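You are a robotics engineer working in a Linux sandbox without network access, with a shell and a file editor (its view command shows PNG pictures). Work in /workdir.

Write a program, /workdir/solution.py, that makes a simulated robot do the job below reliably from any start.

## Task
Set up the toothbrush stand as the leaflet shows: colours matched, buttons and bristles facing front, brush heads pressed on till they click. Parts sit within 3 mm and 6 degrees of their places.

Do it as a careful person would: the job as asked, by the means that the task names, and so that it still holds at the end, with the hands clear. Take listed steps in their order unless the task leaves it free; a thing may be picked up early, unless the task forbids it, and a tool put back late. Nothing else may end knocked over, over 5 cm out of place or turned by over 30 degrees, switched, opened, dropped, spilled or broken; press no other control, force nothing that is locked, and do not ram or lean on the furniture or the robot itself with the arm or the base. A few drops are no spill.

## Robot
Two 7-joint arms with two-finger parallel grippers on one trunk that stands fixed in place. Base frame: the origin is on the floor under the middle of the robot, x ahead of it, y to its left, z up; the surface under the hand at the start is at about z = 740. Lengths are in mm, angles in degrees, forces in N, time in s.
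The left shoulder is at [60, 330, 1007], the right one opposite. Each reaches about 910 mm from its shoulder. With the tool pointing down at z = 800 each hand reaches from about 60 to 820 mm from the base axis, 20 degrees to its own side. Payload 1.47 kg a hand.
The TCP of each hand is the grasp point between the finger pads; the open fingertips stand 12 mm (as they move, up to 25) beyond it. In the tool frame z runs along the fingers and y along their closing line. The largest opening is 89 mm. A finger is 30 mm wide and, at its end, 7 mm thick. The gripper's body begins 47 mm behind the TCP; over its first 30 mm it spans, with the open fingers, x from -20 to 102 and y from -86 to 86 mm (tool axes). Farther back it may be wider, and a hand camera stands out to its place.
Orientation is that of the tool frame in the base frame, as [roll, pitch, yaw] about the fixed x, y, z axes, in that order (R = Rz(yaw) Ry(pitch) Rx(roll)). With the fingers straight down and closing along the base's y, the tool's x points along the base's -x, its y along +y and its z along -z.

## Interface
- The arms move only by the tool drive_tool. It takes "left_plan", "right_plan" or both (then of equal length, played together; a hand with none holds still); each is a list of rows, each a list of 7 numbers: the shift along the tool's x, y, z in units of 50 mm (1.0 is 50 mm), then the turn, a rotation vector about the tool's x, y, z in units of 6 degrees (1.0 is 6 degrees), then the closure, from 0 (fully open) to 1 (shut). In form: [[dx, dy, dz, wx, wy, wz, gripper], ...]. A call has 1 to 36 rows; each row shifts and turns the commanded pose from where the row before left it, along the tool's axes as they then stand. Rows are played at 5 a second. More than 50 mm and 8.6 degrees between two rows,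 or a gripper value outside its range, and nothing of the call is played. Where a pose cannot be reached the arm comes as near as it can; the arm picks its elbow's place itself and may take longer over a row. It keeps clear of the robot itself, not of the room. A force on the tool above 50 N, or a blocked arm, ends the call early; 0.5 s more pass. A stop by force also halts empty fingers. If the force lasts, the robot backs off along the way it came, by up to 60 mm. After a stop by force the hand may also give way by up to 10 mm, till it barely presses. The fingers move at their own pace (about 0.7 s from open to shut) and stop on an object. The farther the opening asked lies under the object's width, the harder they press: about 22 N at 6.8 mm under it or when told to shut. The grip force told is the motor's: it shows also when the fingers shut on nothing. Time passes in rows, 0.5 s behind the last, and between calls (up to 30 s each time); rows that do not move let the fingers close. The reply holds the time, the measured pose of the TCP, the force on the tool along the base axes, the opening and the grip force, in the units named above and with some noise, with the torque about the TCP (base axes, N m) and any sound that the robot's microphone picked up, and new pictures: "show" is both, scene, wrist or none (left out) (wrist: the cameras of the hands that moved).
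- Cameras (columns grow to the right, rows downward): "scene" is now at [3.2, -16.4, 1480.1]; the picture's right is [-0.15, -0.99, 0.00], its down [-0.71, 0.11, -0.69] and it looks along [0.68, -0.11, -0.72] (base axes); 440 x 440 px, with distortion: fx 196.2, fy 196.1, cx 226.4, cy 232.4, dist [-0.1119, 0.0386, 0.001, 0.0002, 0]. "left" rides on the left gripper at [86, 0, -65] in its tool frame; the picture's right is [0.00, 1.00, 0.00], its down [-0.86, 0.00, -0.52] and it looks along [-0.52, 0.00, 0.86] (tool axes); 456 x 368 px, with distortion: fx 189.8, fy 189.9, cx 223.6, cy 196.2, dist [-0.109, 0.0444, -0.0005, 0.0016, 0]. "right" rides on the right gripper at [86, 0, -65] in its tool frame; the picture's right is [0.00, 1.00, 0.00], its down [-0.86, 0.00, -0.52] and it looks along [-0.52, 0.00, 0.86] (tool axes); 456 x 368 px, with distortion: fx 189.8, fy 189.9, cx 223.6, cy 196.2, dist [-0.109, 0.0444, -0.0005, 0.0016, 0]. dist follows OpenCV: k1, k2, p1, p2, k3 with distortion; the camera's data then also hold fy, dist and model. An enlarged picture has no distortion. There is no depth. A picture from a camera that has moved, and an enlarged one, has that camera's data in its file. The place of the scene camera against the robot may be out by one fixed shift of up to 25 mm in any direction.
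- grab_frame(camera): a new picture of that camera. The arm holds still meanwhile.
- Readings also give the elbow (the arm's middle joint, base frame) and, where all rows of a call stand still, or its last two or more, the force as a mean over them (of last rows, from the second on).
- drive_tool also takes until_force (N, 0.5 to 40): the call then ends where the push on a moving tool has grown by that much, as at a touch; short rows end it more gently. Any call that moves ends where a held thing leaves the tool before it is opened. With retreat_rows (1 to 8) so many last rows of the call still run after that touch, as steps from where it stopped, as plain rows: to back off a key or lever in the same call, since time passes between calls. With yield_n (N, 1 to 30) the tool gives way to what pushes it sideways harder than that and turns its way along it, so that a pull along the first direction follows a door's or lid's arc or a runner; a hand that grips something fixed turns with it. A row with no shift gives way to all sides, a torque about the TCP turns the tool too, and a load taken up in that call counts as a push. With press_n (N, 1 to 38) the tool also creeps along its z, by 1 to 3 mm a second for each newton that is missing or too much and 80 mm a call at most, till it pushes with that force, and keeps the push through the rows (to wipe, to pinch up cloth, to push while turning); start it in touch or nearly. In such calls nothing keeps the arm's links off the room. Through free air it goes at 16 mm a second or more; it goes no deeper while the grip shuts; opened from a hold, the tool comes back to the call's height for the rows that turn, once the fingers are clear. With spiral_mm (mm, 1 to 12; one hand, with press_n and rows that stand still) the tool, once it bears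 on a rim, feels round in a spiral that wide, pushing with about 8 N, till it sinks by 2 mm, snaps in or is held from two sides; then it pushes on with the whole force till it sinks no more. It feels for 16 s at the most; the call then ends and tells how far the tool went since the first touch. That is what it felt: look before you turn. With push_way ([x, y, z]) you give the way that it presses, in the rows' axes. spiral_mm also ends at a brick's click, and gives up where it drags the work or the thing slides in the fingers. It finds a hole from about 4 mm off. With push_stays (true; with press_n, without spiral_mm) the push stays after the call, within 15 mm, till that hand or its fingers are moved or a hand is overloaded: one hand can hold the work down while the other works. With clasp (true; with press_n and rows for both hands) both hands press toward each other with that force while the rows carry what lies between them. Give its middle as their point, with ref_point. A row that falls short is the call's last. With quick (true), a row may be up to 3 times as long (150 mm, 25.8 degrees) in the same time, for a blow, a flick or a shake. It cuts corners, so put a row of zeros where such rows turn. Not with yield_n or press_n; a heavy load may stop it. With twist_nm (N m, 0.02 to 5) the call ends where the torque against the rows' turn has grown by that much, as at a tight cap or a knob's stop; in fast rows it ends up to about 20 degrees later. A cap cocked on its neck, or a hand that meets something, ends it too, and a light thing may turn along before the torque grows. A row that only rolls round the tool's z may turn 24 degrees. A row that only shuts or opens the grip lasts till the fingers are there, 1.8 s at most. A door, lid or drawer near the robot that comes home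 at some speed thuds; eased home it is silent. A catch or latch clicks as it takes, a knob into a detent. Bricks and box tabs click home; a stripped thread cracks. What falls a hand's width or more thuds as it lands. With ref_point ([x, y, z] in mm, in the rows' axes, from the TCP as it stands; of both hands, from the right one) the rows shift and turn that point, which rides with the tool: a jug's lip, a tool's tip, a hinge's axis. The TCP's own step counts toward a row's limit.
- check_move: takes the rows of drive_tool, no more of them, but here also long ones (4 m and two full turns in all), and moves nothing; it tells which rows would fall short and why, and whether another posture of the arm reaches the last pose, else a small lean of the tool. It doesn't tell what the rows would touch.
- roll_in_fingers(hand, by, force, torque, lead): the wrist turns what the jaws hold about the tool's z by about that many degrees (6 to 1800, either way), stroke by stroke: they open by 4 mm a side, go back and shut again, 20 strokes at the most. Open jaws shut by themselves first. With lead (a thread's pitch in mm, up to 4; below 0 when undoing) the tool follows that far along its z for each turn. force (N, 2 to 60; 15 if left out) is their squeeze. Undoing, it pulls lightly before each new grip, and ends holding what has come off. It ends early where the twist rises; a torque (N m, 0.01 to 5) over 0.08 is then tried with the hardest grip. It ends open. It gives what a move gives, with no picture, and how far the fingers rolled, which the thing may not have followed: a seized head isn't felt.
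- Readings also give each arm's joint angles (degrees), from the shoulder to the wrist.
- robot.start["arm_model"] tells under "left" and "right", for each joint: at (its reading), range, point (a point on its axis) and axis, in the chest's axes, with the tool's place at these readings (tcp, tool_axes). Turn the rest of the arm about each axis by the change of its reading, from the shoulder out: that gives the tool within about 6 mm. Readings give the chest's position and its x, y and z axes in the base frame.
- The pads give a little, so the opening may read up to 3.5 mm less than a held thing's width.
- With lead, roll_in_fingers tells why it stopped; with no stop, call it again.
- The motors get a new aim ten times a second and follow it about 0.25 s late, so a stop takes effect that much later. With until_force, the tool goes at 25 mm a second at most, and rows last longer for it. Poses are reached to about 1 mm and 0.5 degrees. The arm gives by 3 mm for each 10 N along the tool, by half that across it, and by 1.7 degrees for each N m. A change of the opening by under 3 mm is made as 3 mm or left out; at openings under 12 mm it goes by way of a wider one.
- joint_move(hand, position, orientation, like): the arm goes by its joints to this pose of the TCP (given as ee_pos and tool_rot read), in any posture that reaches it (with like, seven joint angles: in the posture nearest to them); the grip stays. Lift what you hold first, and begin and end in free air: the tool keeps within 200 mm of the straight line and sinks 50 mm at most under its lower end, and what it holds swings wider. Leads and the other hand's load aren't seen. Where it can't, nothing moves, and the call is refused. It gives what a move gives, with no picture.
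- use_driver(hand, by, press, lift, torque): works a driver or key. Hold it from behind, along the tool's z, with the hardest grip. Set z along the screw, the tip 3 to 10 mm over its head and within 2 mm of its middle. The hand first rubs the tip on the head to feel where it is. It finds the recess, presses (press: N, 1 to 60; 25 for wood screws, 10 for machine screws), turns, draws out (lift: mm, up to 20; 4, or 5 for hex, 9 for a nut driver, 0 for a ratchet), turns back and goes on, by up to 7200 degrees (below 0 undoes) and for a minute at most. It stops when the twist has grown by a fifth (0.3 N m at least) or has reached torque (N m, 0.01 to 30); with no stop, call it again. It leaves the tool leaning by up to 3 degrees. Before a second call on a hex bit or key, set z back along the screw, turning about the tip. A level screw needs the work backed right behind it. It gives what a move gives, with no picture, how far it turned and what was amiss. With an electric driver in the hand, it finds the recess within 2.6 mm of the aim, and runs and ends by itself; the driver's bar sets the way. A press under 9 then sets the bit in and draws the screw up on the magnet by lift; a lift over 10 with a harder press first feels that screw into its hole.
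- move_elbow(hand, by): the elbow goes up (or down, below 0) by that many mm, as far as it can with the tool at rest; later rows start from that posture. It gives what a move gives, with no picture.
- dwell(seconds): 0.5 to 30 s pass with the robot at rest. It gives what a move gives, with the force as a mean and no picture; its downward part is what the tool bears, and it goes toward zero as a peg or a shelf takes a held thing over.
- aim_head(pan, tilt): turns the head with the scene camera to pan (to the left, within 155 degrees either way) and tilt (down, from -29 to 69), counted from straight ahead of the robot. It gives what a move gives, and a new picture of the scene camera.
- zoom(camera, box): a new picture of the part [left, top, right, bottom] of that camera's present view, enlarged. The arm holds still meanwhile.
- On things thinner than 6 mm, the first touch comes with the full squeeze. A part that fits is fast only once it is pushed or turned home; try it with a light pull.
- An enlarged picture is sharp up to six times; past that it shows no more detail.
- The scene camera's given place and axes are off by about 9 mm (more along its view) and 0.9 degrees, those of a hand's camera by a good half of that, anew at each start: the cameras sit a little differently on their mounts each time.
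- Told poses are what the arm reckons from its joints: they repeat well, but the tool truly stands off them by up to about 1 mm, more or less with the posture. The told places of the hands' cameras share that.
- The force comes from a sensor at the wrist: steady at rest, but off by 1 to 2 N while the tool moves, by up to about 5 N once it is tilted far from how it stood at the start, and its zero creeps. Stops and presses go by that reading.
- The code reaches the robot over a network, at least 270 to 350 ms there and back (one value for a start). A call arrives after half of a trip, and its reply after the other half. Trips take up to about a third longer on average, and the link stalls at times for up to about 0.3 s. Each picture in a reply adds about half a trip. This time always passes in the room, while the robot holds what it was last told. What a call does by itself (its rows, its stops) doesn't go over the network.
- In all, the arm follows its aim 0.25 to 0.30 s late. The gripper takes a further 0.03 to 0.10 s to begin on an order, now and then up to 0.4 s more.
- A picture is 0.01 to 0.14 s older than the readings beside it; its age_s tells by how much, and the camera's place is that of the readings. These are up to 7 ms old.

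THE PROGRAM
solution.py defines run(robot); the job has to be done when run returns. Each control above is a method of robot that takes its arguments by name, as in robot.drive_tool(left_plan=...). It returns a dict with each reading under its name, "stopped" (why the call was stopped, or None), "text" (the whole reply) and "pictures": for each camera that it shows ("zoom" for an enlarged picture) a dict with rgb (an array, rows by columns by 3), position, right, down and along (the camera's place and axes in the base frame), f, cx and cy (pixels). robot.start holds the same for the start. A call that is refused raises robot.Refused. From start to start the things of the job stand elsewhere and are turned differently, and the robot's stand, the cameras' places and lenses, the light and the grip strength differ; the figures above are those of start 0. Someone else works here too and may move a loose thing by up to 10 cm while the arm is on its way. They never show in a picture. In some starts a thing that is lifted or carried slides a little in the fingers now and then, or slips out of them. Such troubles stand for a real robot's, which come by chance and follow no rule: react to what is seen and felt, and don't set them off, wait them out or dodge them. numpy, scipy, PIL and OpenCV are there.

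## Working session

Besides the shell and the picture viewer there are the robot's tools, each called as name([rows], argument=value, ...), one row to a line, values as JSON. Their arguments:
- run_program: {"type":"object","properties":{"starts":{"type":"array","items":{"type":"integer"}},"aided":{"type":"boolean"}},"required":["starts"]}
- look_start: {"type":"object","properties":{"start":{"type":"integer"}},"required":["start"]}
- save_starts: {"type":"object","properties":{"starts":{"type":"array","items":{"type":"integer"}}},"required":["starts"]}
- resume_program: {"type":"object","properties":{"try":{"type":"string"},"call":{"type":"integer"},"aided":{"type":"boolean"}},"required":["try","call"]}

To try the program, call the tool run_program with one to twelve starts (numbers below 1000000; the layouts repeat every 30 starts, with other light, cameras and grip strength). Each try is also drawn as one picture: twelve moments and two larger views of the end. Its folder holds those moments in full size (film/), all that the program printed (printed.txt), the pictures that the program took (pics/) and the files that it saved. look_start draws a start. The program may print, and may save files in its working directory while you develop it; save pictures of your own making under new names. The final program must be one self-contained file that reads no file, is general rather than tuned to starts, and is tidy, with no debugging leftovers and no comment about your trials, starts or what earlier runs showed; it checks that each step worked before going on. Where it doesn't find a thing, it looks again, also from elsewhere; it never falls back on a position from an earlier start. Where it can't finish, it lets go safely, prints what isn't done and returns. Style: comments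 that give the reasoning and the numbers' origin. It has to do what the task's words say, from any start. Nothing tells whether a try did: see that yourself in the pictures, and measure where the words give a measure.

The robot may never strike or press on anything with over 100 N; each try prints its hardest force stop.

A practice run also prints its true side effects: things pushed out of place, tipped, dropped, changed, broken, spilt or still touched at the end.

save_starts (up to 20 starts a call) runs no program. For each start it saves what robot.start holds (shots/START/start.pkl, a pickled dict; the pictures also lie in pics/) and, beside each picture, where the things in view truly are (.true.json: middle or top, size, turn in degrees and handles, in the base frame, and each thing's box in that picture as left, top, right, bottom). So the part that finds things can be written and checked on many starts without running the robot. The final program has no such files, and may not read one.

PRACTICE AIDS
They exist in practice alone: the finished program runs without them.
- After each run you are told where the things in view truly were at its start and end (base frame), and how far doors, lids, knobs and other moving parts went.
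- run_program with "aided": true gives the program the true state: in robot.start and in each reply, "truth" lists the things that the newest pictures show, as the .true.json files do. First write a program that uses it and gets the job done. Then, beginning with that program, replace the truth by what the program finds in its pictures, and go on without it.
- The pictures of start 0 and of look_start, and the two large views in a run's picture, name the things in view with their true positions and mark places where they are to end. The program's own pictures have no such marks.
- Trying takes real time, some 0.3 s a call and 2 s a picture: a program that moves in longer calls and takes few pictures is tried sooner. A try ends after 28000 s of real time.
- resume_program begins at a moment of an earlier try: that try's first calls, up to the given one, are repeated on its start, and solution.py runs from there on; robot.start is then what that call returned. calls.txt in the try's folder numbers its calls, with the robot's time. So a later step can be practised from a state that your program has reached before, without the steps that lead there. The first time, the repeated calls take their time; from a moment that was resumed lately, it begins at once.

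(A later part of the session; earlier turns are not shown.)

```bash
cd /workdir; cat src/a_geom.py src/b_shapes.py src/c_arm.py
```

```text
"""Sets up the toothbrush stand in the leaflet's order: drip pan; tube, timer and
beaker; handles; name rings; brush heads; hoods.

Each hand first calibrates its camera on the stand. Every part is then found by fitting
its outline to pictures, gripped, measured again in the fingers just over its place, set
in under a force limit and checked in a new picture. A part that is not where it was is
searched for, and one that has fallen over is stood up first.

Lengths are in mm, angles in degrees. Poses are 4x4 matrices. The stand's frame and each
part's frame have z up and x toward the back, so "facing front" is a yaw of zero.
"""
import functools
import heapq
import itertools

import cv2
import numpy as np
from scipy.ndimage import gaussian_filter1d
from scipy.spatial import ConvexHull, KDTree
from scipy.spatial.transform import Rotation

UP = np.array([0.0, 0.0, 1.0])


class Setback(Exception):
    """A step did not work; the part is looked for afresh and tried again."""


class Lost(Exception):
    """A part cannot be found."""


# ---------------------------------------------------------------- poses

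def shift(x=0.0, y=0.0, z=0.0):
    pose = np.eye(4)
    pose[:3, 3] = x, y, z
    return pose


def turn(x=0.0, y=0.0, z=0.0):
    """The turn by a rotation vector in degrees."""
    pose = np.eye(4)
    pose[:3, :3] = Rotation.from_rotvec([x, y, z], degrees=True).as_matrix()
    return pose


def nudge(six):
    return shift(*six[:3]) @ turn(*six[3:])


def inverse(pose):
    return np.linalg.inv(pose)


def carry(pose, points):
    return np.asarray(points, float) @ pose[:3, :3].T + pose[:3, 3]


def rotation_of(pose):
    return Rotation.from_matrix(pose[:3, :3]).as_rotvec(degrees=True)


def placed_at(pose, point):
    out = pose.copy()
    out[:3, 3] = point
    return out


def yaw_of(pose):
    """The heading of the y axis, which stays level in upright parts and in grasps."""
    return np.degrees(np.arctan2(-pose[0, 1], pose[1, 1]))


def lean_of(pose):
    return np.degrees(np.arccos(np.clip(pose[2, 2], -1, 1)))


def wrap(angle, period=360.0):
    return (angle + period / 2) % period - period / 2


def norm(vector):
    return np.linalg.norm(vector, axis=-1)


def ramp(value, low, high):
    return np.clip((value - low) / (high - low), 0, 1)


def facing(yaw, tilt=0.0):
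    """A tool orientation with a level closing line. At yaw 0 the camera is on the robot's
    side; a positive tilt lowers the camera and points the fingers away from it."""
    return turn(z=yaw) @ turn(y=180 - tilt)


# ---------------------------------------------------------------- shapes

# Heights of the surfaces over the floor, and all sizes below, are measured in pictures.
TABLE, TRAY, PEDESTAL, STAND_TOP = 740.0, 744.0, 751.0, 781.0
HOLE_DEPTH = 18.0


class Piece:
    """A convex solid of one colour. Without a colour it has no outline worth seeking."""

    def __init__(self, colour, points):
        self.colour, self.points = colour, np.array(points, float)
        self.faces = np.unique(ConvexHull(self.points).equations.round(5), axis=0)
        self.middle = (self.points.min(0) + self.points.max(0)) / 2
        self.radius = norm(self.points - self.middle).max()

    def entry(self, eye, rays):
        """Where each ray from the eye enters, in lengths of that ray; inf for a miss."""
        out = np.full(len(rays), np.inf)
        ahead = self.middle - eye
        near = (rays @ ahead) ** 2 > (ahead @ ahead - self.radius ** 2) * (rays ** 2).sum(1)
        if not near.any():
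            return out
        rate = rays[near] @ self.faces[:, :3].T + 1e-12
        reach = -(self.faces[:, :3] @ eye + self.faces[:, 3]) / rate
        enter = np.where(rate < 0, reach, 0).max(1)
        leave = np.where(rate > 0, reach, np.inf).min(1)
        out[near] = np.where(enter < leave, enter, np.inf)
        return out

    def skin(self, pitch):
        """Points on the surface, about a pitch apart."""
        low, high = self.points.min(0), self.points.max(0)
        counts = np.ceil((high - low) / pitch).astype(int) + 1
        grid = np.stack(np.meshgrid(*map(np.linspace, low, high, counts)), -1).reshape(-1, 3)
        gaps = grid @ self.faces[:, :3].T + self.faces[:, 3]
        gap = gaps.max(1, keepdims=True)
        return (grid - gap * self.faces[gaps.argmax(1), :3])[np.abs(gap[:, 0]) < pitch / 2]


def oval(z, depth, width, x=0.0, y=0.0):
    angles = np.linspace(0, 2 * np.pi, 40, endpoint=False)
    return np.c_[x + depth * np.cos(angles), y + width * np.sin(angles), np.full(40, z)]


def lathe(colour, *profile, x=0.0, y=0.0):
    """A round piece through (height, radius) pairs."""
    return Piece(colour, np.vstack([oval(z, r, r, x, y) for z, r in profile]))


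def box(colour, xs, ys, zs, bevel=0.0):
    corners = np.array(list(itertools.product(xs, ys, zs)), float)
    inward = bevel * np.sign(corners.mean(0) - corners)
    return Piece(colour, np.unique(np.vstack([corners + inward * axes for axes in 1 - np.eye(3)]), axis=0))


HANDLE_HOLES = {"blue": 72.0, "pink": 0.0, "green": -72.0}       # y, on the line x = 0
TUBE_HOLE, TIMER_HOLE, BOSS = (64.0, 86.0), (64.0, 26.0), (64.0, -54.0)


def stand_top():
    """What is seen on the stand, as wafers laid on one another. The origin is the mouth of
    the pink hole."""
    pieces = [box("pale", (-30, 98), (-115, 115), (-0.1, 0))]
    for colour, y in HANDLE_HOLES.items():
        pieces += [lathe(colour, (0, 18.6), (0.02, 18.6), y=y),
                   lathe("pale", (0, 15.6), (0.04, 15.6), y=y)]
    for (x, y), r in ((TUBE_HOLE, 14.25), (TIMER_HOLE, 12.35)):
        pieces.append(lathe("any", (0, r), (0.02, r), x=x, y=y))
    return pieces + [lathe(None, (0, 23.5), (9, 23.5), x=BOSS[0], y=BOSS[1])]


PLAIN_SPOTS = [(30, -95, 0), (30, 95, 0), (32, 0, 0), (85, 55, 0), (-20, -36, 0)]       # white, on its top
STAND_BODY = box(None, (-30, 98), (-115, 115), (TABLE - STAND_TOP, -0.2))
# Room enough for the leaflet, which stands somewhere behind and leans back.
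LEAFLET = Piece(None, [(x, y, z) for y in (-240, 240) for x, z in ((155, -41), (300, -41), (300, 260), (225, 260))])


def pan_shape():
    """Its body, the front rim that could else pass for the foot of the dark wall, and its tab."""
    return [box("teal", (0, 62), (-95, 95), (0, 12.5), 0.6), box("any", (0.3, 0.31), (-94.7, 94.7), (12.29, 12.31)),
            box("teal", (-22, 1), (-9, 9), (0, 14), 1.2)]


def tube_shape():
    ovals = [oval(*section) for section in ((18, 14.2, 13.7), (32, 14, 15.2), (55, 12, 16.5), (80, 8.2, 18),
                                            (102, 3.6, 19.4), (125, 1, 20.5))]
    body = [Piece("pale", np.vstack(part)) for part in (ovals[:4], ovals[3:5], ovals[4:])]
    return body + [lathe("red", (0, 13.6), (18, 13.6))]


def timer_shape():
    return [lathe("purple", (66, 11.9), (84.5, 11.9), (86, 10.4)),
            lathe("purple", (0, 10.4), (1.5, 11.9), (21, 11.9)), lathe(None, (21, 11), (66, 11))]


def beaker_shape():
    return [lathe("orange", (0, 28.8), (73, 24.5), (75, 22.9))]


def handle_shape(colour):
    panel = [(x, side * y, z) for side in (-1, 1) for x, y, zs in ((-11.9, 5.4, (49, 100)), (-13.9, 4.5, (50, 99)))
             for z in zs]
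    return [lathe(colour, (0, 12), (2, 13), (104.5, 13), (130, 9.55)), Piece("white", panel),
            lathe("white", (130, 3.9), (135, 3.9)), lathe("any", (135, 2.1), (152, 2.1), (154, 1.5))]


def ring_shape(colour):
    """Its wall is often lost in shadow; its face and its hole show better."""
    return [lathe(colour, (0, 9.4), (4.5, 9.4), (5, 8.9)), lathe("any", (4.99, 8.9), (5.01, 8.9)),
            lathe("any", (-0.02, 4.5), (5.02, 4.5))]


def head_shape():
    tufts = [box(colour, (-11, -1.9), (-4.45, 4.45), zs) for colour, zs in
             (("pale", (52, 58.3)), ("any", (58.3, 64.7)), ("pale", (64.7, 70.5)))]
    return [lathe("pale", (0, 7.4), (20, 6.3), (38, 2.9)), lathe("pale", (38, 2.9), (52, 2.9)),
            box("pale", (-1.9, 2.2), (-5.25, 5.25), (51.5, 71.8))] + tufts


def hood_shape(colour):
    return [box(colour, (-9.3, 9.3), (-8.05, 8.05), (0, 24.8))]

# ---------------------------------------------------------------- arms

FULL_OPENING = 88.7
FOLDED = 155.0                                       # the wrist comes little nearer to the shoulder
DROPPED = "the held thing left the tool"             # in the robot's own words
SLID = "it has slid in the fingers"
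CAMERA_PLACE = (86.0, 0.0, -65.0)                    # in the tool frame, as specified


def finger_reach(opening):
    """How far the fingertips stand beyond the TCP: they swing on 55 mm links, from the
    specified 12 mm when open to 25 mm at an opening of 18 mm."""
    return np.sqrt(55.0 ** 2 - (opening / 2 - 9.0) ** 2) - 30.0


def finger_pieces(opening):
    """Both fingers: 30 mm wide, 7 mm thick at the tip and 14 mm from just behind it."""
    inner, tip = opening / 2, finger_reach(opening)
    section = [(inner, tip), (inner + 7, tip), (inner + 14, tip - 9), (inner + 14, -47), (inner, -47)]
    return [Piece(None, [(x, side * y, z) for x in (-15, 15) for y, z in section]) for side in (-1, 1)]


# The rest of the hand, as the other hand's camera shows it: palm, camera, the box across
# from it, and wrist.
HAND = [Piece(None, [(i * x, j * y, z) for i in (-1, 1) for j in (-1, 1)
                     for x, y, z in ((20, 52, -47), (38, 55, -160))]),
        box(None, (70, 112), (-18, 18), (-105, -60)), box(None, (30, 85), (-8, 8), (-130, -85)),
        box(None, (-61, -30), (-19, 19), (-127, -73)), lathe(None, (-160, 42), (-220, 75), (-320, 85))]


@functools.lru_cache
def hand_pieces(opening):
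    """The whole hand, with the links that swing out from the knuckles as it opens."""
    knuckle, elbow = finger_reach(opening) - 38, 54 + 0.37 * opening
    section = [(opening / 2 + 14, knuckle), (elbow, knuckle - 27), (elbow, -78), (opening / 2, -78)]
    links = [Piece(None, [(x, side * y, z) for x in (-15, 15) for y, z in section]) for side in (-1, 1)]
    return finger_pieces(opening) + links + HAND


class Arm:
    def __init__(self, robot, side):
        self.robot, self.side = robot, side
        self.sign = 1 if side == "left" else -1
        self.shoulder = np.array([60.0, 330.0 * self.sign, 1007.0])
        self.park = shift(350, 450 * self.sign, 1080) @ facing(60 * self.sign)
        self.lens = robot.start["pictures"][side]
        self.mount = np.eye(4)        # the true camera in the frame of the told one
        self.bias = np.eye(4)         # corrects this arm's reckoning so that both arms agree
        self.centring = np.eye(4)     # from the told TCP to the fingers' middle, as the camera has it
        self.offset = np.zeros(3)     # from the told TCP to where the camera's told place puts it
        self.white = np.array([1.08, 1.0, 0.92])     # how the camera renders white; at first a usual cast
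        self.closure = 0.0
        self.load = self.held = None  # the part in the fingers and its pose in the tool frame
        self.taken = None             # that pose when it was taken
        self.gripped = 0.0            # the opening then
        self.sag = 0.0                # how far it may have slid down since
        self.heard = ""
        self.read(robot.start)
        self.aim = self.tool.copy()   # our estimate of the commanded pose

    def read(self, reply):
        self.tool = shift(*reply[self.side + "_ee_pos"])
        angles = reply[self.side + "_tool_rot"]
        self.tool[:3, :3] = Rotation.from_euler("xyz", angles, degrees=True).as_matrix()
        self.tool = shift(*self.offset) @ self.bias @ self.tool @ self.centring
        self.opening = reply[self.side + "_gripper_width"]
        self.joints = np.array(reply[self.side + "_joint angles"])

    def stretch(self, pose):
        """Shoulder-to-wrist distance that a tool pose needs at least. By the arm model the
        wrist lies 247 mm behind the TCP and 76 mm off its axis; 649 mm is a straight arm."""
        x, y, z = carry(inverse(pose), self.shoulder)
        return np.hypot(np.hypot(x, y) - 76, z + 247)

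    def roll(self, pose):
        """The camera's angle about the tool's axis, counted from the shoulder's side. The
        last joint cannot take the camera under the forearm, which is at 0 and 360; a
        lowered elbow gives some room below 0."""
        x, y, _ = carry(inverse(pose), self.shoulder)
        return (self.sign * np.degrees(np.arctan2(y, x)) + 25) % 360 - 25

    def strain(self, pose):
        """Zero for a pose well within reach, rising toward the limits, and inf beyond."""
        stretch, roll = self.stretch(pose), self.roll(pose)
        if not FOLDED < stretch < 628 or not -5 < roll < 325:
            return np.inf
        return 5 * ramp(stretch, 580, 628) ** 2 + ramp(stretch, 240, FOLDED) + 2 * ramp(abs(roll - 160), 130, 165)

    def path(self, start, goal, step):
        """Poses along a straight line, turning the way round that the last joint allows."""
        spin = wrap(yaw_of(goal) - yaw_of(start))
        rest = rotation_of(inverse(turn(z=spin) @ start) @ goal)

        def at(share, spin):
            point = start[:3, 3] + share * (goal[:3, 3] - start[:3, 3])
            return placed_at(turn(z=share * spin) @ start @ turn(*share * rest), point)

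        if abs(spin) > 25:
            rolls = np.unwrap([self.roll(at(s, spin)) for s in np.linspace(0, 1, 13)], period=360)
            spin += 360 * self.sign * round((self.roll(goal) - rolls[-1]) / 360)
        length = norm(goal[:3, 3] - start[:3, 3])
        count = int(np.ceil(max(length / step, (abs(spin) + norm(rest)) / 8, 1)))
        return [at(k / count, spin) for k in range(1, count + 1)]

    def rows(self, poses, start):
        rows = []
        for pose in poses:
            change = self.centring @ inverse(start) @ pose @ inverse(self.centring)
            rows.append([*change[:3, 3] / 50, *rotation_of(change) / 6, self.closure])
            start = pose
        return [[float(value) for value in row] for row in rows]

    def drive(self, rows, **options):
        reply = self.robot.drive_tool(**{self.side + "_plan": rows}, **options)
        self.read(reply)
        self.heard += "".join(line for line in reply["text"].split("\n") if "heard" in line)
        if self.load and self.opening < self.gripped - 4:
            return DROPPED if self.opening < 1 else SLID
        return reply["stopped"]

    def poses(self, goals, step):
        poses = [self.aim]
        for goal in goals:
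            poses += self.path(poses[-1], goal, step)
        return poses

    def can_follow(self, *goals):
        poses = self.poses(goals, 40.0)
        poses = poses[::-(len(poses) // 35 + 1)][::-1]
        reply = self.robot.check_move(**{self.side + "_plan": self.rows(poses, self.aim)})
        return "fall short" not in reply["text"]

    def move(self, *goals, step=40.0, trust=0.4, **options):
        """Goes through the goals at so many mm a row and returns why it was stopped, if it
        was. The arm settles up to 1 mm off its command, differently each time, so only the
        share `trust` of a miss is taken into our estimate of the command."""
        poses = self.poses(goals, step)
        for first in range(0, len(poses) - 1, 36):
            stopped = self.drive(self.rows(poses[first + 1:first + 37], poses[first]), **options)
            if stopped:
                self.aim = self.tool.copy()
                return stopped
        miss = inverse(poses[-1]) @ self.tool
        if norm(miss[:3, 3]) > 8 or norm(rotation_of(miss)) > 5:
            self.aim = self.tool.copy()
            return "the arm fell short"
        self.aim = poses[-1] @ shift(*trust * miss[:3, 3]) @ turn(*min(trust, 0.3) * rotation_of(miss))
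        return None

    def straighten(self):
        """At the parking place, takes the posture with the elbow up and the last joint on
        the side of its limit that roll() assumes. The arm's own choice drifts from it."""
        angles = Rotation.from_matrix(self.park[:3, :3]).as_euler("xyz", degrees=True)
        self.read(self.robot.joint_move(hand=self.side, position=self.park[:3, 3].tolist(),
                                        orientation=angles.tolist(), like=[5, -38, -22, 130, -12, 85, -130]))
        self.aim = self.tool.copy()

    def grip(self, opening):
        self.closure = float(np.clip(1 - opening / FULL_OPENING, 0, 1))
        self.drive([[0.0] * 6 + [self.closure]] * 2)

    def centre(self):
        """Calibration leaves the camera up to 1.5 mm off, more than a hood has room for, so the
        tool frame is moved to where the camera sees the middle between the pads."""
        self.grip(16)
        half, tip = self.opening / 2, finger_reach(self.opening)
        view = self.look(carry(self.tool, [(15, 0, tip), (-15, 0, tip - 15)]), half + 3)
        view.fingers = []
        pads = [box("dark", (-14, 14), (side * half, side * 60), (-30, tip - 1)) for side in (-1, 1)]
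        pose, _ = fit(pads, self.tool, [view], (2, 2, 2, 0.01, 0.01, 0.01), 3, about=self.tool)
        step = shift(y=(inverse(self.tool) @ pose)[1, 3])
        self.centring, self.tool, self.aim = self.centring @ step, self.tool @ step, self.aim @ step

    def look(self, points=None, margin=0.0):
        """An enlarged picture of the points with a margin in mm, or of the whole field."""
        lens = self.lens
        size = np.array(lens["rgb"].shape[1::-1], float)
        low, high = np.zeros(2), size
        if points is not None:
            camera = self.tool @ shift(*CAMERA_PLACE) @ turn(y=-31.2) @ turn(z=90) @ self.mount
            seen = carry(inverse(camera), points)
            depth = np.maximum(seen[:, 2:], 30)
            flat = np.vstack([(seen[:, :2] - margin) / depth, (seen[:, :2] + margin) / depth])
            flat = np.clip(flat, -1.4, 1.4)
            square = (flat ** 2).sum(1, keepdims=True)
            bent = flat * (1 + lens["dist"][0] * square + lens["dist"][1] * square ** 2)
            pixels = bent * lens["f"] + [lens["cx"], lens["cy"]]
            # Past six times, an enlargement shows no more detail.
            half = np.clip(np.ptp(pixels, axis=0) / 2, size / 12, size / 2)
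            middle = np.clip((pixels.min(0) + pixels.max(0)) / 2, half, size - half)
            low, high = np.maximum(middle - half, 0), np.minimum(middle + half, size)
        picture = self.robot.zoom(camera=self.side, box=[float(v) for v in (*low, *high)])["pictures"]["zoom"]
        # The told TCP and the camera's told place disagree by up to 2 mm. All that is seen hangs
        # on the camera, so the TCP is moved to suit it. Part of a miss is the arm's settling.
        miss = carry(self.bias, picture["position"]) - carry(self.tool @ inverse(self.centring), CAMERA_PLACE)
        self.offset += miss / 2
        self.tool, self.aim = shift(*miss) @ self.tool, shift(*miss / 2) @ self.aim
        return View(picture, self)
```

```bash
cd /workdir; sed -n 1,290p src/h_job.py
```

```text
# ---------------------------------------------------------------- the job: grips

GAP = 12.0               # how far short of its first touch a carried part stops
SAG = 10.0               # how far it is allowed for to slide in the fingers on the way
TABLE_FRONT = -220.0     # the table's edge, in the stand's frame
TRAY_EDGE = 155.0        # the trays begin this far to either side


class Planner(Finder):
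    def floor(self, part, pose):
        """The height of the surface that the fingers must not touch beside the part."""
        bottom = self.lowest(part.pieces, pose)
        return bottom if abs(bottom - STAND_TOP) < 4 else min(bottom, TRAY)

    def grasp(self, part, contact, attitude, width, bite):
        """The tool's pose in the part's frame, raised where the fingers would touch down."""
        tool = shift(*carry(part.pose, contact)) @ attitude @ shift(z=bite - finger_reach(width))
        lift = self.floor(part, part.pose) + 0.7 - self.lowest(finger_pieces(width), tool)
        return inverse(part.pose) @ shift(z=max(lift, 0)) @ tool

    @staticmethod
    def bites(part, grasp, width):
        """Whether about the part's whole width lies between the pads, 2.5 mm or more from their ends."""
        x, y, z = carry(inverse(grasp), part.cloud).T
        between = y[(np.abs(x) < 14) & (z < finger_reach(width) - 2.5)]
        return len(between) > 0 and np.ptp(between) > 0.8 * width

    def crowding(self, tool, opening, cloud):
        """A cost for the hand's lack of room at a pose and on the way up from it."""
        hand = hand_pieces(round(opening))
        over_table = abs(tool[1, 3] - self.stand[1, 3]) < 60          # no tray lies before the stand
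        if self.lowest(hand[2:], tool) < (TABLE + 8 if over_table else RIMS - 3):
            return np.inf
        room = min(self.room(hand, shift(z=up) @ tool, cloud) for up in (0, 15, 30, 50, 75, 100, 130))
        return 4 * ramp(room, 8, 0.5) if room > 2 else np.inf

    def plan(self, part, moves, opening, sliding=False):
        """Of the (cost, grasp, goals) moves, each goal a (cost, pose) pair, the easiest that
        an arm can make with room for its hand at both ends, or all along if the part is to
        slide: (arm, grasp, goal), or None."""
        cloud = self.cloud(part, part.host)
        failed = [tool @ turn(z=flip) for tool in part.failed for flip in (0, 180)]
        options = []
        for arm in self.arms:
            for index, (cost, grasp, goals) in enumerate(moves):
                pick = part.pose @ grasp
                above = placed_at(pick, (*pick[:2, 3], max(CRUISE, pick[2, 3])))
                cost += arm.strain(pick) / 2 + arm.strain(above)
                cost += ramp(arm.sign * (self.stand[1, 3] - pick[1, 3]), 0, 150)         # reaching across
                cost += 6 * sum(max(apart(pick, tool)) < 20 for tool in failed)
                if cost < np.inf and self.room(HAND, grasp, part.cloud) > 3:
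                    for extra, goal in goals:
                        place = goal @ grasp
                        extra += abs(arm.roll(place) - arm.roll(pick)) / 200 + arm.strain(shift(z=35) @ place)
                        heapq.heappush(options, (cost + extra, len(options), False, arm, index, goal))
        at_pick, count, refusals = {}, len(options), 0
        while options and options[0][0] < np.inf and refusals < 12:
            cost, _, roomy, arm, index, goal = heapq.heappop(options)
            grasp = moves[index][1]
            pick, place = part.pose @ grasp, goal @ grasp
            if not roomy:        # the dear check is made only when the option's turn has come
                if index not in at_pick:
                    at_pick[index] = self.crowding(pick, opening, cloud)
                if at_pick[index] < np.inf:
                    count += 1
                    stops = arm.path(pick, place, 15.0) if sliding else [place]
                    cost += at_pick[index] + max(self.crowding(stop, opening, cloud) for stop in stops)
                    heapq.heappush(options, (cost, count, True, arm, index, goal))
                continue
            self.make_way(arm)
            if abs(arm.joints[2]) > 75 or refusals == 4:
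                self.straighten(arm)
            way = [shift(z=up) @ pose for pose, up in ((pick, 100), (pick, 0), (pick, 60), (place, 50), (place, 0))]
            if arm.can_follow(*way):
                return arm, grasp, goal
            refusals += 1
        return None

    def plan_home(self, part):
        period = 15 if not part.period else part.alike
        goals = [(0.0, self.seat(part) @ turn(z=yaw)) for yaw in range(0, 360, period)]
        attitude = placed_at(part.pose, (0, 0, 0))
        moves = []
        for (yaw, cost), tilt in itertools.product(part.grips.items(), range(-24, 25, 8)):
            grasp = self.grasp(part, part.contact, attitude @ facing(yaw, tilt), part.width, part.bite)
            if self.bites(part, grasp, part.width):
                moves.append((cost + abs(tilt) / 10, grasp, goals))
        return self.plan(part, moves, part.width + part.leeway + 2)

    def spot_goals(self, part, attitude):
        """(cost, pose) pairs for the part on the bare table before the stand, turned any way.
        A hand that stands a part up leans toward its top, so that should point away from the stand."""
        cloud = self.cloud(part)
        spots = carry(self.stand, [(x, y, TABLE - STAND_TOP) for x in (-105, -135) for y in (0, -50, 50)])
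        goals = []
        for (k, spot), yaw in itertools.product(enumerate(spots), range(0, 360, 30)):
            goal = shift(*spot) @ part.grounded(turn(z=yaw) @ attitude)
            cost = k / 20 + 20 * ramp(self.room(part.pieces, goal, cloud), 30, 0) ** 2
            cost += 3 * lies(goal) * ramp(goal[:3, 2] @ self.stand[:3, 0], -0.7, 0.3)
            if part.pose is None or max(apart(goal, part.pose, part.middle)) > 25:       # else nothing is gained
                goals.append((cost, goal))
        return goals

    def plan_shift(self, part, waist, leeway, quarter):
        """A move to the free table, with or without a quarter turn toward upright. The turn is
        about the closing line, with the hand tilted one way before it and the other way after."""
        attitude = placed_at(part.pose, (0, 0, 0))
        angle = quarter * (lean_of(part.pose) if lies(part.pose) else 90)
        band = part.cloud[np.abs(part.cloud[:, 2] - waist) < 12]
        tilts = np.arange(-16, 17, 8) * (1 if quarter else 2)
        # Beside a wall, a part on its end may have to be taken with the edges of the pads.
        asides = (0,) if quarter or lies(part.pose) else (0, -8, 8)
        spins = (0,) if lies(part.pose) else range(0, 360 if quarter else 180, 90 if part.period else 30)
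        moves, widest = [], 0.0
        for heading in heading_of(part.pose) + np.array(spins):
            closing = turn(z=heading)[:3, 1]
            goals = self.spot_goals(part, turn(*-angle * closing) @ attitude)
            rest, width = goals[0][1], np.ptp(carry(attitude, band) @ closing)
            widest = max(widest, width)
            for tilt, flip, aside in itertools.product(tilts, (0, 180), asides):
                tool = facing(heading, tilt + (45 - angle) * quarter) @ turn(z=flip) @ shift(x=aside)
                grasp = self.grasp(part, (0, 0, waist), tool, width, 9.0)
                # After the turn the fingers must not reach below the part either.
                sunk = TABLE + 0.7 - self.lowest(finger_pieces(width), rest @ grasp)
                grasp = inverse(rest) @ shift(z=max(sunk, 0)) @ rest @ grasp
                if self.bites(part, grasp, width):
                    moves.append((abs(tilt - 3) / 20 + abs(aside) / 8, grasp, goals))
        choice = self.plan(part, moves, widest + leeway + 2)
        return choice and (*choice, np.ptp(band @ choice[1][:3, 1]), leeway)

    def plan_rescue(self, part):
        """Stands a fallen part up or, where that is out of reach, first lays it elsewhere:
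        (arm, grasp, goal, width across the grip, leeway), or None."""
        ways = [(part.waists[0], 12, True)] if lean_of(part.pose) > UPRIGHT else []
        ways += [(waist, leeway, False) for leeway in (12, 6) for waist in part.waists]
        return next(filter(None, (self.plan_shift(part, *way) for way in ways)), None)

    def plan_shove(self, part):
        """The shut fingertips push the part along the ground, toward where it has more room."""
        body, cloud = carry(part.pose, part.cloud), self.cloud(part)
        floor, middle = self.floor(part, part.pose), body.mean(0)
        cloud = cloud[cloud[:, 2] > floor + 2]
        walls, sunk = KDTree(cloud), self.room([STAND_BODY], self.stand, body)

        def freedom(step):
            return np.minimum(walls.query(body + step)[0], 40).mean()

        def can_slide(step):
            """Not into anything, not toward the table's edge and not over a tray's rim."""
            before, after = (carry(inverse(self.stand), points) for points in (body, body + step))
            reach = np.abs(before[:, 1])
            return (self.room(part.pieces, shift(*step) @ part.pose, cloud) > -2.5
                    and self.room([STAND_BODY], self.stand, body + step) > min(sunk, 0) - 1
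                    and after[:, 0].min() > TABLE_FRONT + 30
                    and (reach.mean() > TRAY_EDGE or np.abs(after[:, 1]).max() < max(reach.max() + 2, TRAY_EDGE)))

        leans = [(0, 0)] + [side * np.array(lean) for lean in ((0, 15), (0, 30), (20, 0), (35, 0)) for side in (-1, 1)]
        fingers, moves = finger_pieces(0), []
        for heading in [*yaw_of(self.stand) + np.arange(0, 360, 45), *heading_of(part.pose) + np.array([0, 180])]:
            ahead, left = turn(z=heading)[:3, :2].T
            steps = list(itertools.takewhile(can_slide, np.outer(np.arange(5, 71, 5), ahead)))
            goals = [(loss / 4, shift(*step) @ part.pose) for step in steps[:3:-3]
                     for loss in [freedom(0) - freedom(step)] if loss < 0]
            along, across = (body - middle) @ ahead, (body - middle) @ left
            # As high as will not tip it over, so as to pass over a tray's rim.
            height = np.clip(body[along < along.min() + 3, 2].mean() - 2, floor + 1.5, floor + 12)
            for aside in (0, -8, 8, across[along.argmin()]) if goals else ():
                behind = middle + aside * left + (along[np.abs(across - aside) < 15].min() - 22) * ahead
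                for yaw, lean in itertools.product(range(0, 360, 45), leans):
                    tool = shift(*behind) @ facing(heading + yaw) @ turn(*lean) @ shift(z=-finger_reach(0))
                    tool = shift(z=height - self.lowest(fingers, tool)) @ tool
                    # Clear of the part at first, the fingers must run well into it further on.
                    if self.room(fingers, tool, body) > 1 and self.room(fingers, shift(*25 * ahead) @ tool, body) < -2:
                        moves.append((abs(aside) / 8 + norm(lean) / 20, inverse(part.pose) @ tool, goals))
        return self.plan(part, moves, 0, sliding=True)


# ---------------------------------------------------------------- the job: steps

class Job(Planner):
    def approach(self, arm, part, grasp, opening, wary):
        """Looks at the part from just above the grip. True if it lies as planned for."""
        planned = part.pose
        tool = planned @ grasp
        top = carry(planned, part.points)[:, 2].max()
        above = shift(z=top + 18 - self.lowest(finger_pieces(opening), tool)) @ tool
        arm.closure = 1 - opening / FULL_OPENING
        part.failed.append(tool)                 # until it has worked
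        if wary:
            self.travel(arm, placed_at(above, (*above[:2, 3], max(above[2, 3], self.route(arm, above)[-2][2, 3]))))
            if not self.all_in_place(arm, planned[:3, 3]):
                part.failed.pop()
                self.survey_near(planned[:3, 3])
                if not part.sure or apart(planned, part.pose, part.middle)[0] > 10:
                    raise Setback("it has been moved")
                return False
        self.travel(arm, above)
        views = [arm.look(carry(planned, part.points), 14)]
        if not self.confirm(part, views, reach=5.0):
            part.upset = True
            raise Setback("it is no longer where it was")
        part.failed.pop()
        self.face(part, views)
        self.ground(part, views[0])
        distance, angle = apart(planned, part.pose, grasp[:3, 3])
        return distance < 6 and angle < 12

    def descend(self, arm, part, grasp):
        """Lowers the fingers to the part, gently enough to stop at whatever is in their way."""
        tool = part.pose @ grasp
        part.failed.append(tool)
        if not arm.can_follow(tool, shift(z=60) @ tool):             # from the posture it now has
            raise Setback("out of reach")
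        self.follow(arm, [placed_at(tool, (*tool[:2, 3], arm.aim[2, 3] - 5))])
        if arm.move(tool, step=4, until_force=4) and arm.tool[2, 3] - tool[2, 3] > max(2.5, part.bite / 2):
            part.upset = not part.latched
            raise Setback("the fingers met something")

    def pick(self, arm, part, grasp, width):
        self.descend(arm, part, grasp)
        arm.grip(0)
        # The pads give by up to 3.5 mm. Too wide, they have a rim between them as well.
        if not -3.5 - width / 20 < arm.opening - width < 2.2 + width / 30:
            part.upset = not part.latched
            raise Setback("the fingers closed on something else")
        part.failed.pop()
        held = inverse(arm.tool) @ part.pose
        arm.load, arm.held = part, shift(y=-carry(held, part.contact)[1]) @ held   # the fingers centre it
        arm.taken, arm.gripped, arm.sag = arm.held, arm.opening, SAG
        part.pose, part.sure = None, False

    def in_hand(self, arm, view, jolted=False):
        """Measures the held part again. One view hardly tells a slide from a swing; a
        hanging part slides, never upward, and swings only if it has met something. Returns
        False if it is nowhere near where it should be."""
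        part, taken = arm.load, view.tool @ arm.taken
        about = placed_at(turn(z=yaw_of(view.tool)), carry(view.tool, (0, 0, finger_reach(arm.opening) - 8)))
        swing = 3.0 if jolted or isinstance(part, Pan) else 0.3
        spreads = (1.0 if swing > 1 else 0.3, 0.2, 3, 0.3, swing, 2 if isinstance(part, Handle) else 0.2)
        best, seen = 0.0, False
        for slide, angle in ((0, 0), (5, 0), (10, 0), (16, 0), (2, 8), (2, -8), (10, 8), (10, -8)):
            start = about @ shift(z=-slide) @ turn(y=angle) @ inverse(about) @ taken
            wider = np.maximum(spreads, (0, 0, 0, 0, abs(angle) / 2, 0))
            pose, found = fit(part.pieces, start, [view], wider, 3, self.others(), about)
            seen |= found > 0.25
            rise = (carry(pose, part.contact) - carry(taken, part.contact))[2]
            # A large change needs better evidence than a small one.
            gain = 0.3 if angle and swing < 1 else 0.15
            if rise < 3 and found > (max(best + gain, 0.55) if slide else 0.35):
                best, arm.held = found, inverse(view.tool) @ pose
            if best > 0.75:
                break
        return seen

    def aim_at_seat(self, arm, part, goal, jolted):
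        """Measures the held part and its place in one picture, so that the errors of arm and
        camera drop out. Returns the tool's pose that puts the part in its place."""
        pose = arm.tool @ arm.held
        lower = part.points[part.points[:, 2] < part.contact[2] + 10]
        mouth = shift(*-part.travel * self.way(part)) @ goal
        points = np.vstack([carry(pose, lower), carry(pose, [part.contact]), mouth[:3, 3]]
                           + ([goal[:3, 3] - 12 * UP] if part.host else []))
        view = arm.look(points, 12 if part.host else 22)
        if not self.in_hand(arm, view, jolted):
            raise Setback(SLID)
        others = self.others(part.host) + [(part.pieces, view.tool @ arm.held)]
        if part.host:
            host = part.host
            about = placed_at(host.pose, goal[:3, 3])
            pose, found = fit(host.pieces, host.pose, [view], (1.5, 1.5, 0.2, 0.2, 0.2, 0.5), 2.5, others, about)
            if found > 0.3:
                host.pose = pose
            seat = self.seat(part)
        else:
            about = shift(*mouth[:3, 3])
            stand, found = fit(self.top, self.stand, [view], (0.7, 0.7, 0.1, 0.01, 0.01, 0.1), 1.5, others, about)
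            seat = self.seat(part, stand if found > 0.3 else self.stand)
        spin = yaw_of(view.tool @ arm.held) - yaw_of(seat)
        spin -= wrap(spin, part.alike) if part.period else 0
        return seat @ turn(z=spin) @ inverse(arm.held)

    def insert(self, arm, part, goal):
        for attempt, offset in enumerate(part.tries):
            if attempt in (0, 1, 5):
                seated = self.aim_at_seat(arm, part, goal, jolted=attempt > 0)
            tool = shift(*carry(turn(z=yaw_of(seated)), offset)) @ seated
            # Corrections under 0.7 mm are ignored by an arm at rest, so they are made on the way.
            for gap in (8, 5, 2):
                self.follow(arm, [shift(*-(part.travel + gap) * self.way(part)) @ tool], step=5, trust=0.5)
```

```bash
cd /workdir; sed -n 291,600p src/h_job.py; cat src/i_run.py
```

```text
            if self.push_home(arm, part, tool):
                return
        self.stand_sure = False
        raise Setback("it does not go in")

    def push_home(self, arm, part, seated):
        """Feeds the held part in until the tool is at `seated` and returns True, or backs out."""
        way = self.way(part)

        def remaining():
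            return (seated[:3, 3] - arm.tool[:3, 3]) @ way

        def feed():
            before, beyond = np.inf, shift(*self.stand[:3, :3] @ part.excess) @ seated
            while 1.2 < remaining() < before - 1.5:          # a brush with the wall may stop it too
                before = remaining()
                self.check_hold(arm.move(beyond, step=1.0, until_force=part.push))

        outside = remaining() > part.travel
        feed()
        for _ in range(2):
            # Held askew, the pan binds in its slot. Let go, it settles on the slot's floor.
            if isinstance(part, Pan) and 1.5 < remaining() < part.travel - 35:
                arm.grip(arm.opening + 8)
                arm.grip(0)
                seated = shift(*remaining() * way) @ arm.aim
                feed()
        if isinstance(part, Head):
            # The shaft binds 12.5 mm short of home. A head that sinks freely has missed it.
            if (7 if outside else -np.inf) < remaining() < 15:
                self.click(arm, part, seated)
                return True
        elif remaining() < part.slack:
            return True
        self.follow(arm, [shift(*-(part.travel + GAP - remaining()) * way) @ arm.aim], step=8)
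        return False

    def click(self, arm, head, seated):
        """Presses harder each time until the catch is heard; a needlessly hard press makes the
        stand chatter. Arm and fingers give 0.65 mm for each newton."""
        arm.heard = ""
        for force in (14, 19, 25):
            goal = shift(z=-5 - 0.8 * force) @ seated
            step = norm(goal[:3, 3] - arm.aim[:3, 3]) / 35                # in a single call
            self.check_hold(arm.move(goal, step=step, until_force=force))
            head.latched = head.latched or "snap" in arm.heard or "click" in arm.heard
            if head.latched:
                break
        self.twist(arm, head)

    def twist(self, arm, part):
        """Turns the held part in its seat to face front. A handle turns with its head."""
        pose = arm.tool @ arm.held
        spin = turn(z=-self.heading_error(part, pose))
        if isinstance(part, Head):
            part.host.pose = part.host.pose @ spin
        self.follow(arm, [pose @ spin @ inverse(pose) @ arm.aim])

    @staticmethod
    def check_hold(stopped):
        """A move that feels for a touch may be stopped by it, but not by losing the part."""
        if stopped and (DROPPED in stopped or SLID in stopped):
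            raise Setback(stopped)

    def release(self, arm, leeway):
        """Lets go, rises and looks whether the part has stayed as it was held."""
        part = arm.load
        part.pose, part.sure = arm.tool @ arm.held, True
        arm.load = None
        arm.grip(arm.opening + leeway)
        top = carry(part.pose, part.points)[:, 2].max()
        rise = top + 18 - self.lowest(finger_pieces(arm.opening), arm.tool)
        self.follow(arm, [shift(z=rise) @ arm.aim], step=15)
        view = self.look_at_stand(arm) if isinstance(part, Pan) else arm.look(carry(part.pose, part.points), 14)
        if not self.confirm(part, [view]):
            part.upset = True
            raise Setback("it did not stay")

    def set_down(self, arm, goal):
        """Carries the held part to a resting pose on the table and lowers it till it bears,
        which may be sooner or later than expected if it has slid or swung."""
        part = arm.load
        self.travel(arm, shift(z=GAP + arm.sag) @ goal @ inverse(arm.held))
        self.in_hand(arm, arm.look(carry(arm.tool @ arm.held, part.points), 12))
        tool = goal @ inverse(arm.held)
        bottom = shift(z=TABLE - 3 - self.lowest(finger_pieces(arm.opening), tool)) @ tool
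        self.check_hold(arm.move(shift(z=8) @ tool, step=4, until_force=4)
                        or arm.move(bottom, step=1.0, until_force=2.5))
        arm.held = inverse(arm.tool) @ placed_at(goal, (*(arm.tool @ arm.held)[:2, 3], goal[2, 3]))
        self.release(arm, 16)

    def shove(self, part, arm, grasp, goal):
        arm.closure = 1.0
        self.travel(arm, shift(z=30) @ part.pose @ grasp)
        self.descend(arm, part, grasp)
        self.stand_sure = not arm.move(goal @ grasp, step=3, until_force=4)
        part.pose, part.upset = placed_at(part.pose, (arm.tool @ inverse(grasp))[:3, 3]), True
        self.recover()

    def rescue(self, part):
        """Brings a fallen or hemmed-in part a step nearer to standing free on the table. It is
        shoved to another spot where no grip is found, and after every two grips that failed."""
        for _ in range(4):
            choice = self.plan_rescue(part)
            if choice is None or len(part.failed) % 3 == 2:
                push = self.plan_shove(part)
                if push:
                    return self.shove(part, *push)
            if choice is None:
                part.upset = True
                raise Setback("it lies where the fingers have no room")
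            arm, grasp, goal, width, leeway = choice
            if self.approach(arm, part, grasp, width + leeway, wary=False):
                break
        self.pick(arm, part, grasp, width)
        self.set_down(arm, goal)

    def fetch(self, part):
        """Grips the part so that it can go home. Returns the arm and the pose it is to take."""
        for attempt in range(4):
            choice = self.plan_home(part)
            if choice is None:
                part.hemmed = not self.has_entered(part, part.pose)
                raise Setback("no grip suits both its place and its seat")
            arm, grasp, goal = choice
            if self.approach(arm, part, grasp, part.width + part.leeway, wary=attempt == 0):
                break
        self.pick(arm, part, grasp, part.width)
        return arm, goal

    def bring_home(self, part):
        seated = self.is_seated(part)
        arm, goal = self.fetch(part)
        way, left = self.way(part), self.short_of_seat(part, arm.tool @ arm.held)
        if seated:
            self.twist(arm, part)
            part.askew += 0.5                    # lest an error of measuring keep it going
        elif left < part.travel - 2:
            if not self.push_home(arm, part, shift(*left * way) @ arm.tool):
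                self.insert(arm, part, goal)
        else:
            self.travel(arm, shift(*-(part.travel + GAP) * way) @ goal @ inverse(arm.held))
            self.insert(arm, part, goal)
        self.release(arm, part.leeway)

    def put_aside(self, arm):
        part, grasp = arm.load, inverse(arm.held)
        pose, cloud = arm.tool @ arm.held, self.cloud()
        attitude = turn(z=yaw_of(pose)) if lean_of(pose) < UPRIGHT else placed_at(pose, (0, 0, 0))
        goals = [(cost + arm.strain(goal @ grasp) + apart(goal, pose)[1] / 100, goal)
                 for cost, goal in self.spot_goals(part, attitude)]
        goals = [(cost + min(self.crowding(goal @ grasp, arm.opening + 16, cloud), 10), goal)
                 for cost, goal in heapq.nsmallest(18, goals, key=lambda option: option[0])]
        self.set_down(arm, min(goals, key=lambda option: option[0])[1])

    def recover(self):
        """Empties and raises the hands after a setback."""
        for arm in self.arms:
            part = arm.load
            if part and arm.opening > 1 and not part.latched:
                # At worst it now hangs by its upper end.
                top = carry(arm.tool @ arm.held, part.points)[:, 2].max()
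                arm.gripped, arm.sag = arm.opening, top - self.lowest(finger_pieces(arm.opening), arm.tool)
                self.attempt(part.name, self.put_aside, arm)
            if arm.load:
                part.pose, part.upset, arm.load = arm.tool @ arm.held, True, None
                arm.grip(arm.opening + 16)
            elif arm.closure == 1 and arm.opening > 1:
                arm.grip(arm.opening + 16)
            high = placed_at(arm.aim, (*arm.aim[:2, 3], CRUISE))
            for _ in range(8):                   # at a joint's limit a call gains only part of the way
                if arm.tool[2, 3] < CRUISE - 10:
                    arm.move(high, step=15)

    def attempt(self, name, action, *arguments):
        """Runs an action and tells whether it went through. Fits to pictures that show too
        little end in a ValueError."""
        try:
            action(*arguments)
        except (Setback, self.robot.Refused, ValueError) as setback:
            print(f"{name}: {setback}")
            return False
        return True

    def advance(self, part):
        """Takes the next step that brings the part toward its place."""
        if not self.stand_sure:
            self.look_at_stand(self.busy_arm())
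        elif not part.sure:
            self.find(part)
        elif part.upset or not (part.faced or lean_of(part.pose) > UPRIGHT):
            self.close_look(part)
        elif lean_of(part.pose) > UPRIGHT or part.hemmed:
            part.hemmed = False
            self.rescue(part)
        elif not self.at_home(part):
            if part.hood and part.hood.done:
                part.hood.done = False
                self.put_aside(self.fetch(part.hood)[0])
            self.bring_home(part)
            if isinstance(part, Handle):         # its button may have been on the far side
                self.check(part)
        else:
            part.done = True

    def install(self, part):
        """Works on a part until it is in its place, and tells whether it is."""
        setbacks = 0
        try:
            for _ in range(40):
                if part.done or setbacks > 7:
                    break
                if not self.attempt(part.name, self.advance, part):
                    setbacks += 1
                    self.recover()
        except Lost as lost:
            print(f"{part.name}: {lost}")
        return part.done

    def review(self, part):
        """Checks a finished part and strikes it off if it is out of place. A part that bears
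        another is hidden and cannot have left its seat. But a handle may have turned; with its
        head on, it is turned back by the head."""
        covered = any(other.base is part and self.is_seated(other) for other in self.parts)
        if not part.done or (covered and not isinstance(part, Handle)):
            return
        before = part.pose
        if not self.attempt(part.name, self.check, part) or (covered and not self.is_seated(part)):
            part.pose, part.sure = before, True
        elif part.head and part.head.done:
            part.head.pose = part.head.pose @ turn(z=yaw_of(part.pose) - yaw_of(before))
            part.head.done = self.at_home(part.head)
        else:
            part.done = self.at_home(part)

    def work(self):
        stuck = set()
        for part in self.parts:
            if not part.done and isinstance(part, (Head, Hood)):
                self.review(part.host.host or part.host)
            for needed in part.bases() + [part]:
                if needed in stuck or not self.install(needed):
                    stuck.add(needed)
                    break

    def prepare(self):
        for arm in self.arms:
            self.follow(arm, [placed_at(arm.tool, (*arm.tool[:2, 3], 1080)), placed_at(arm.tool, arm.park[:3, 3])])
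            arm.straighten()
        self.stand = self.find_stand(self.arms[0])
        for arm in self.arms[::-1]:
            self.calibrate(arm, first=arm is self.arms[1])
            self.survey(-10, 290 * arm.sign)
def run(robot):
    job = Job(robot)
    if any(job.attempt("getting ready", job.prepare) for _ in range(3)):
        for _ in range(3):
            job.work()
            for part in job.parts:
                job.review(part)
            if all(part.done for part in job.parts):
                break
        job.recover()
        for arm in job.arms:
            job.attempt("parking", job.straighten, arm)
    undone = [part.name for part in job.parts if not part.done]
    print("Not done: " + ", ".join(undone) if undone else "The toothbrush stand is set up.")
```

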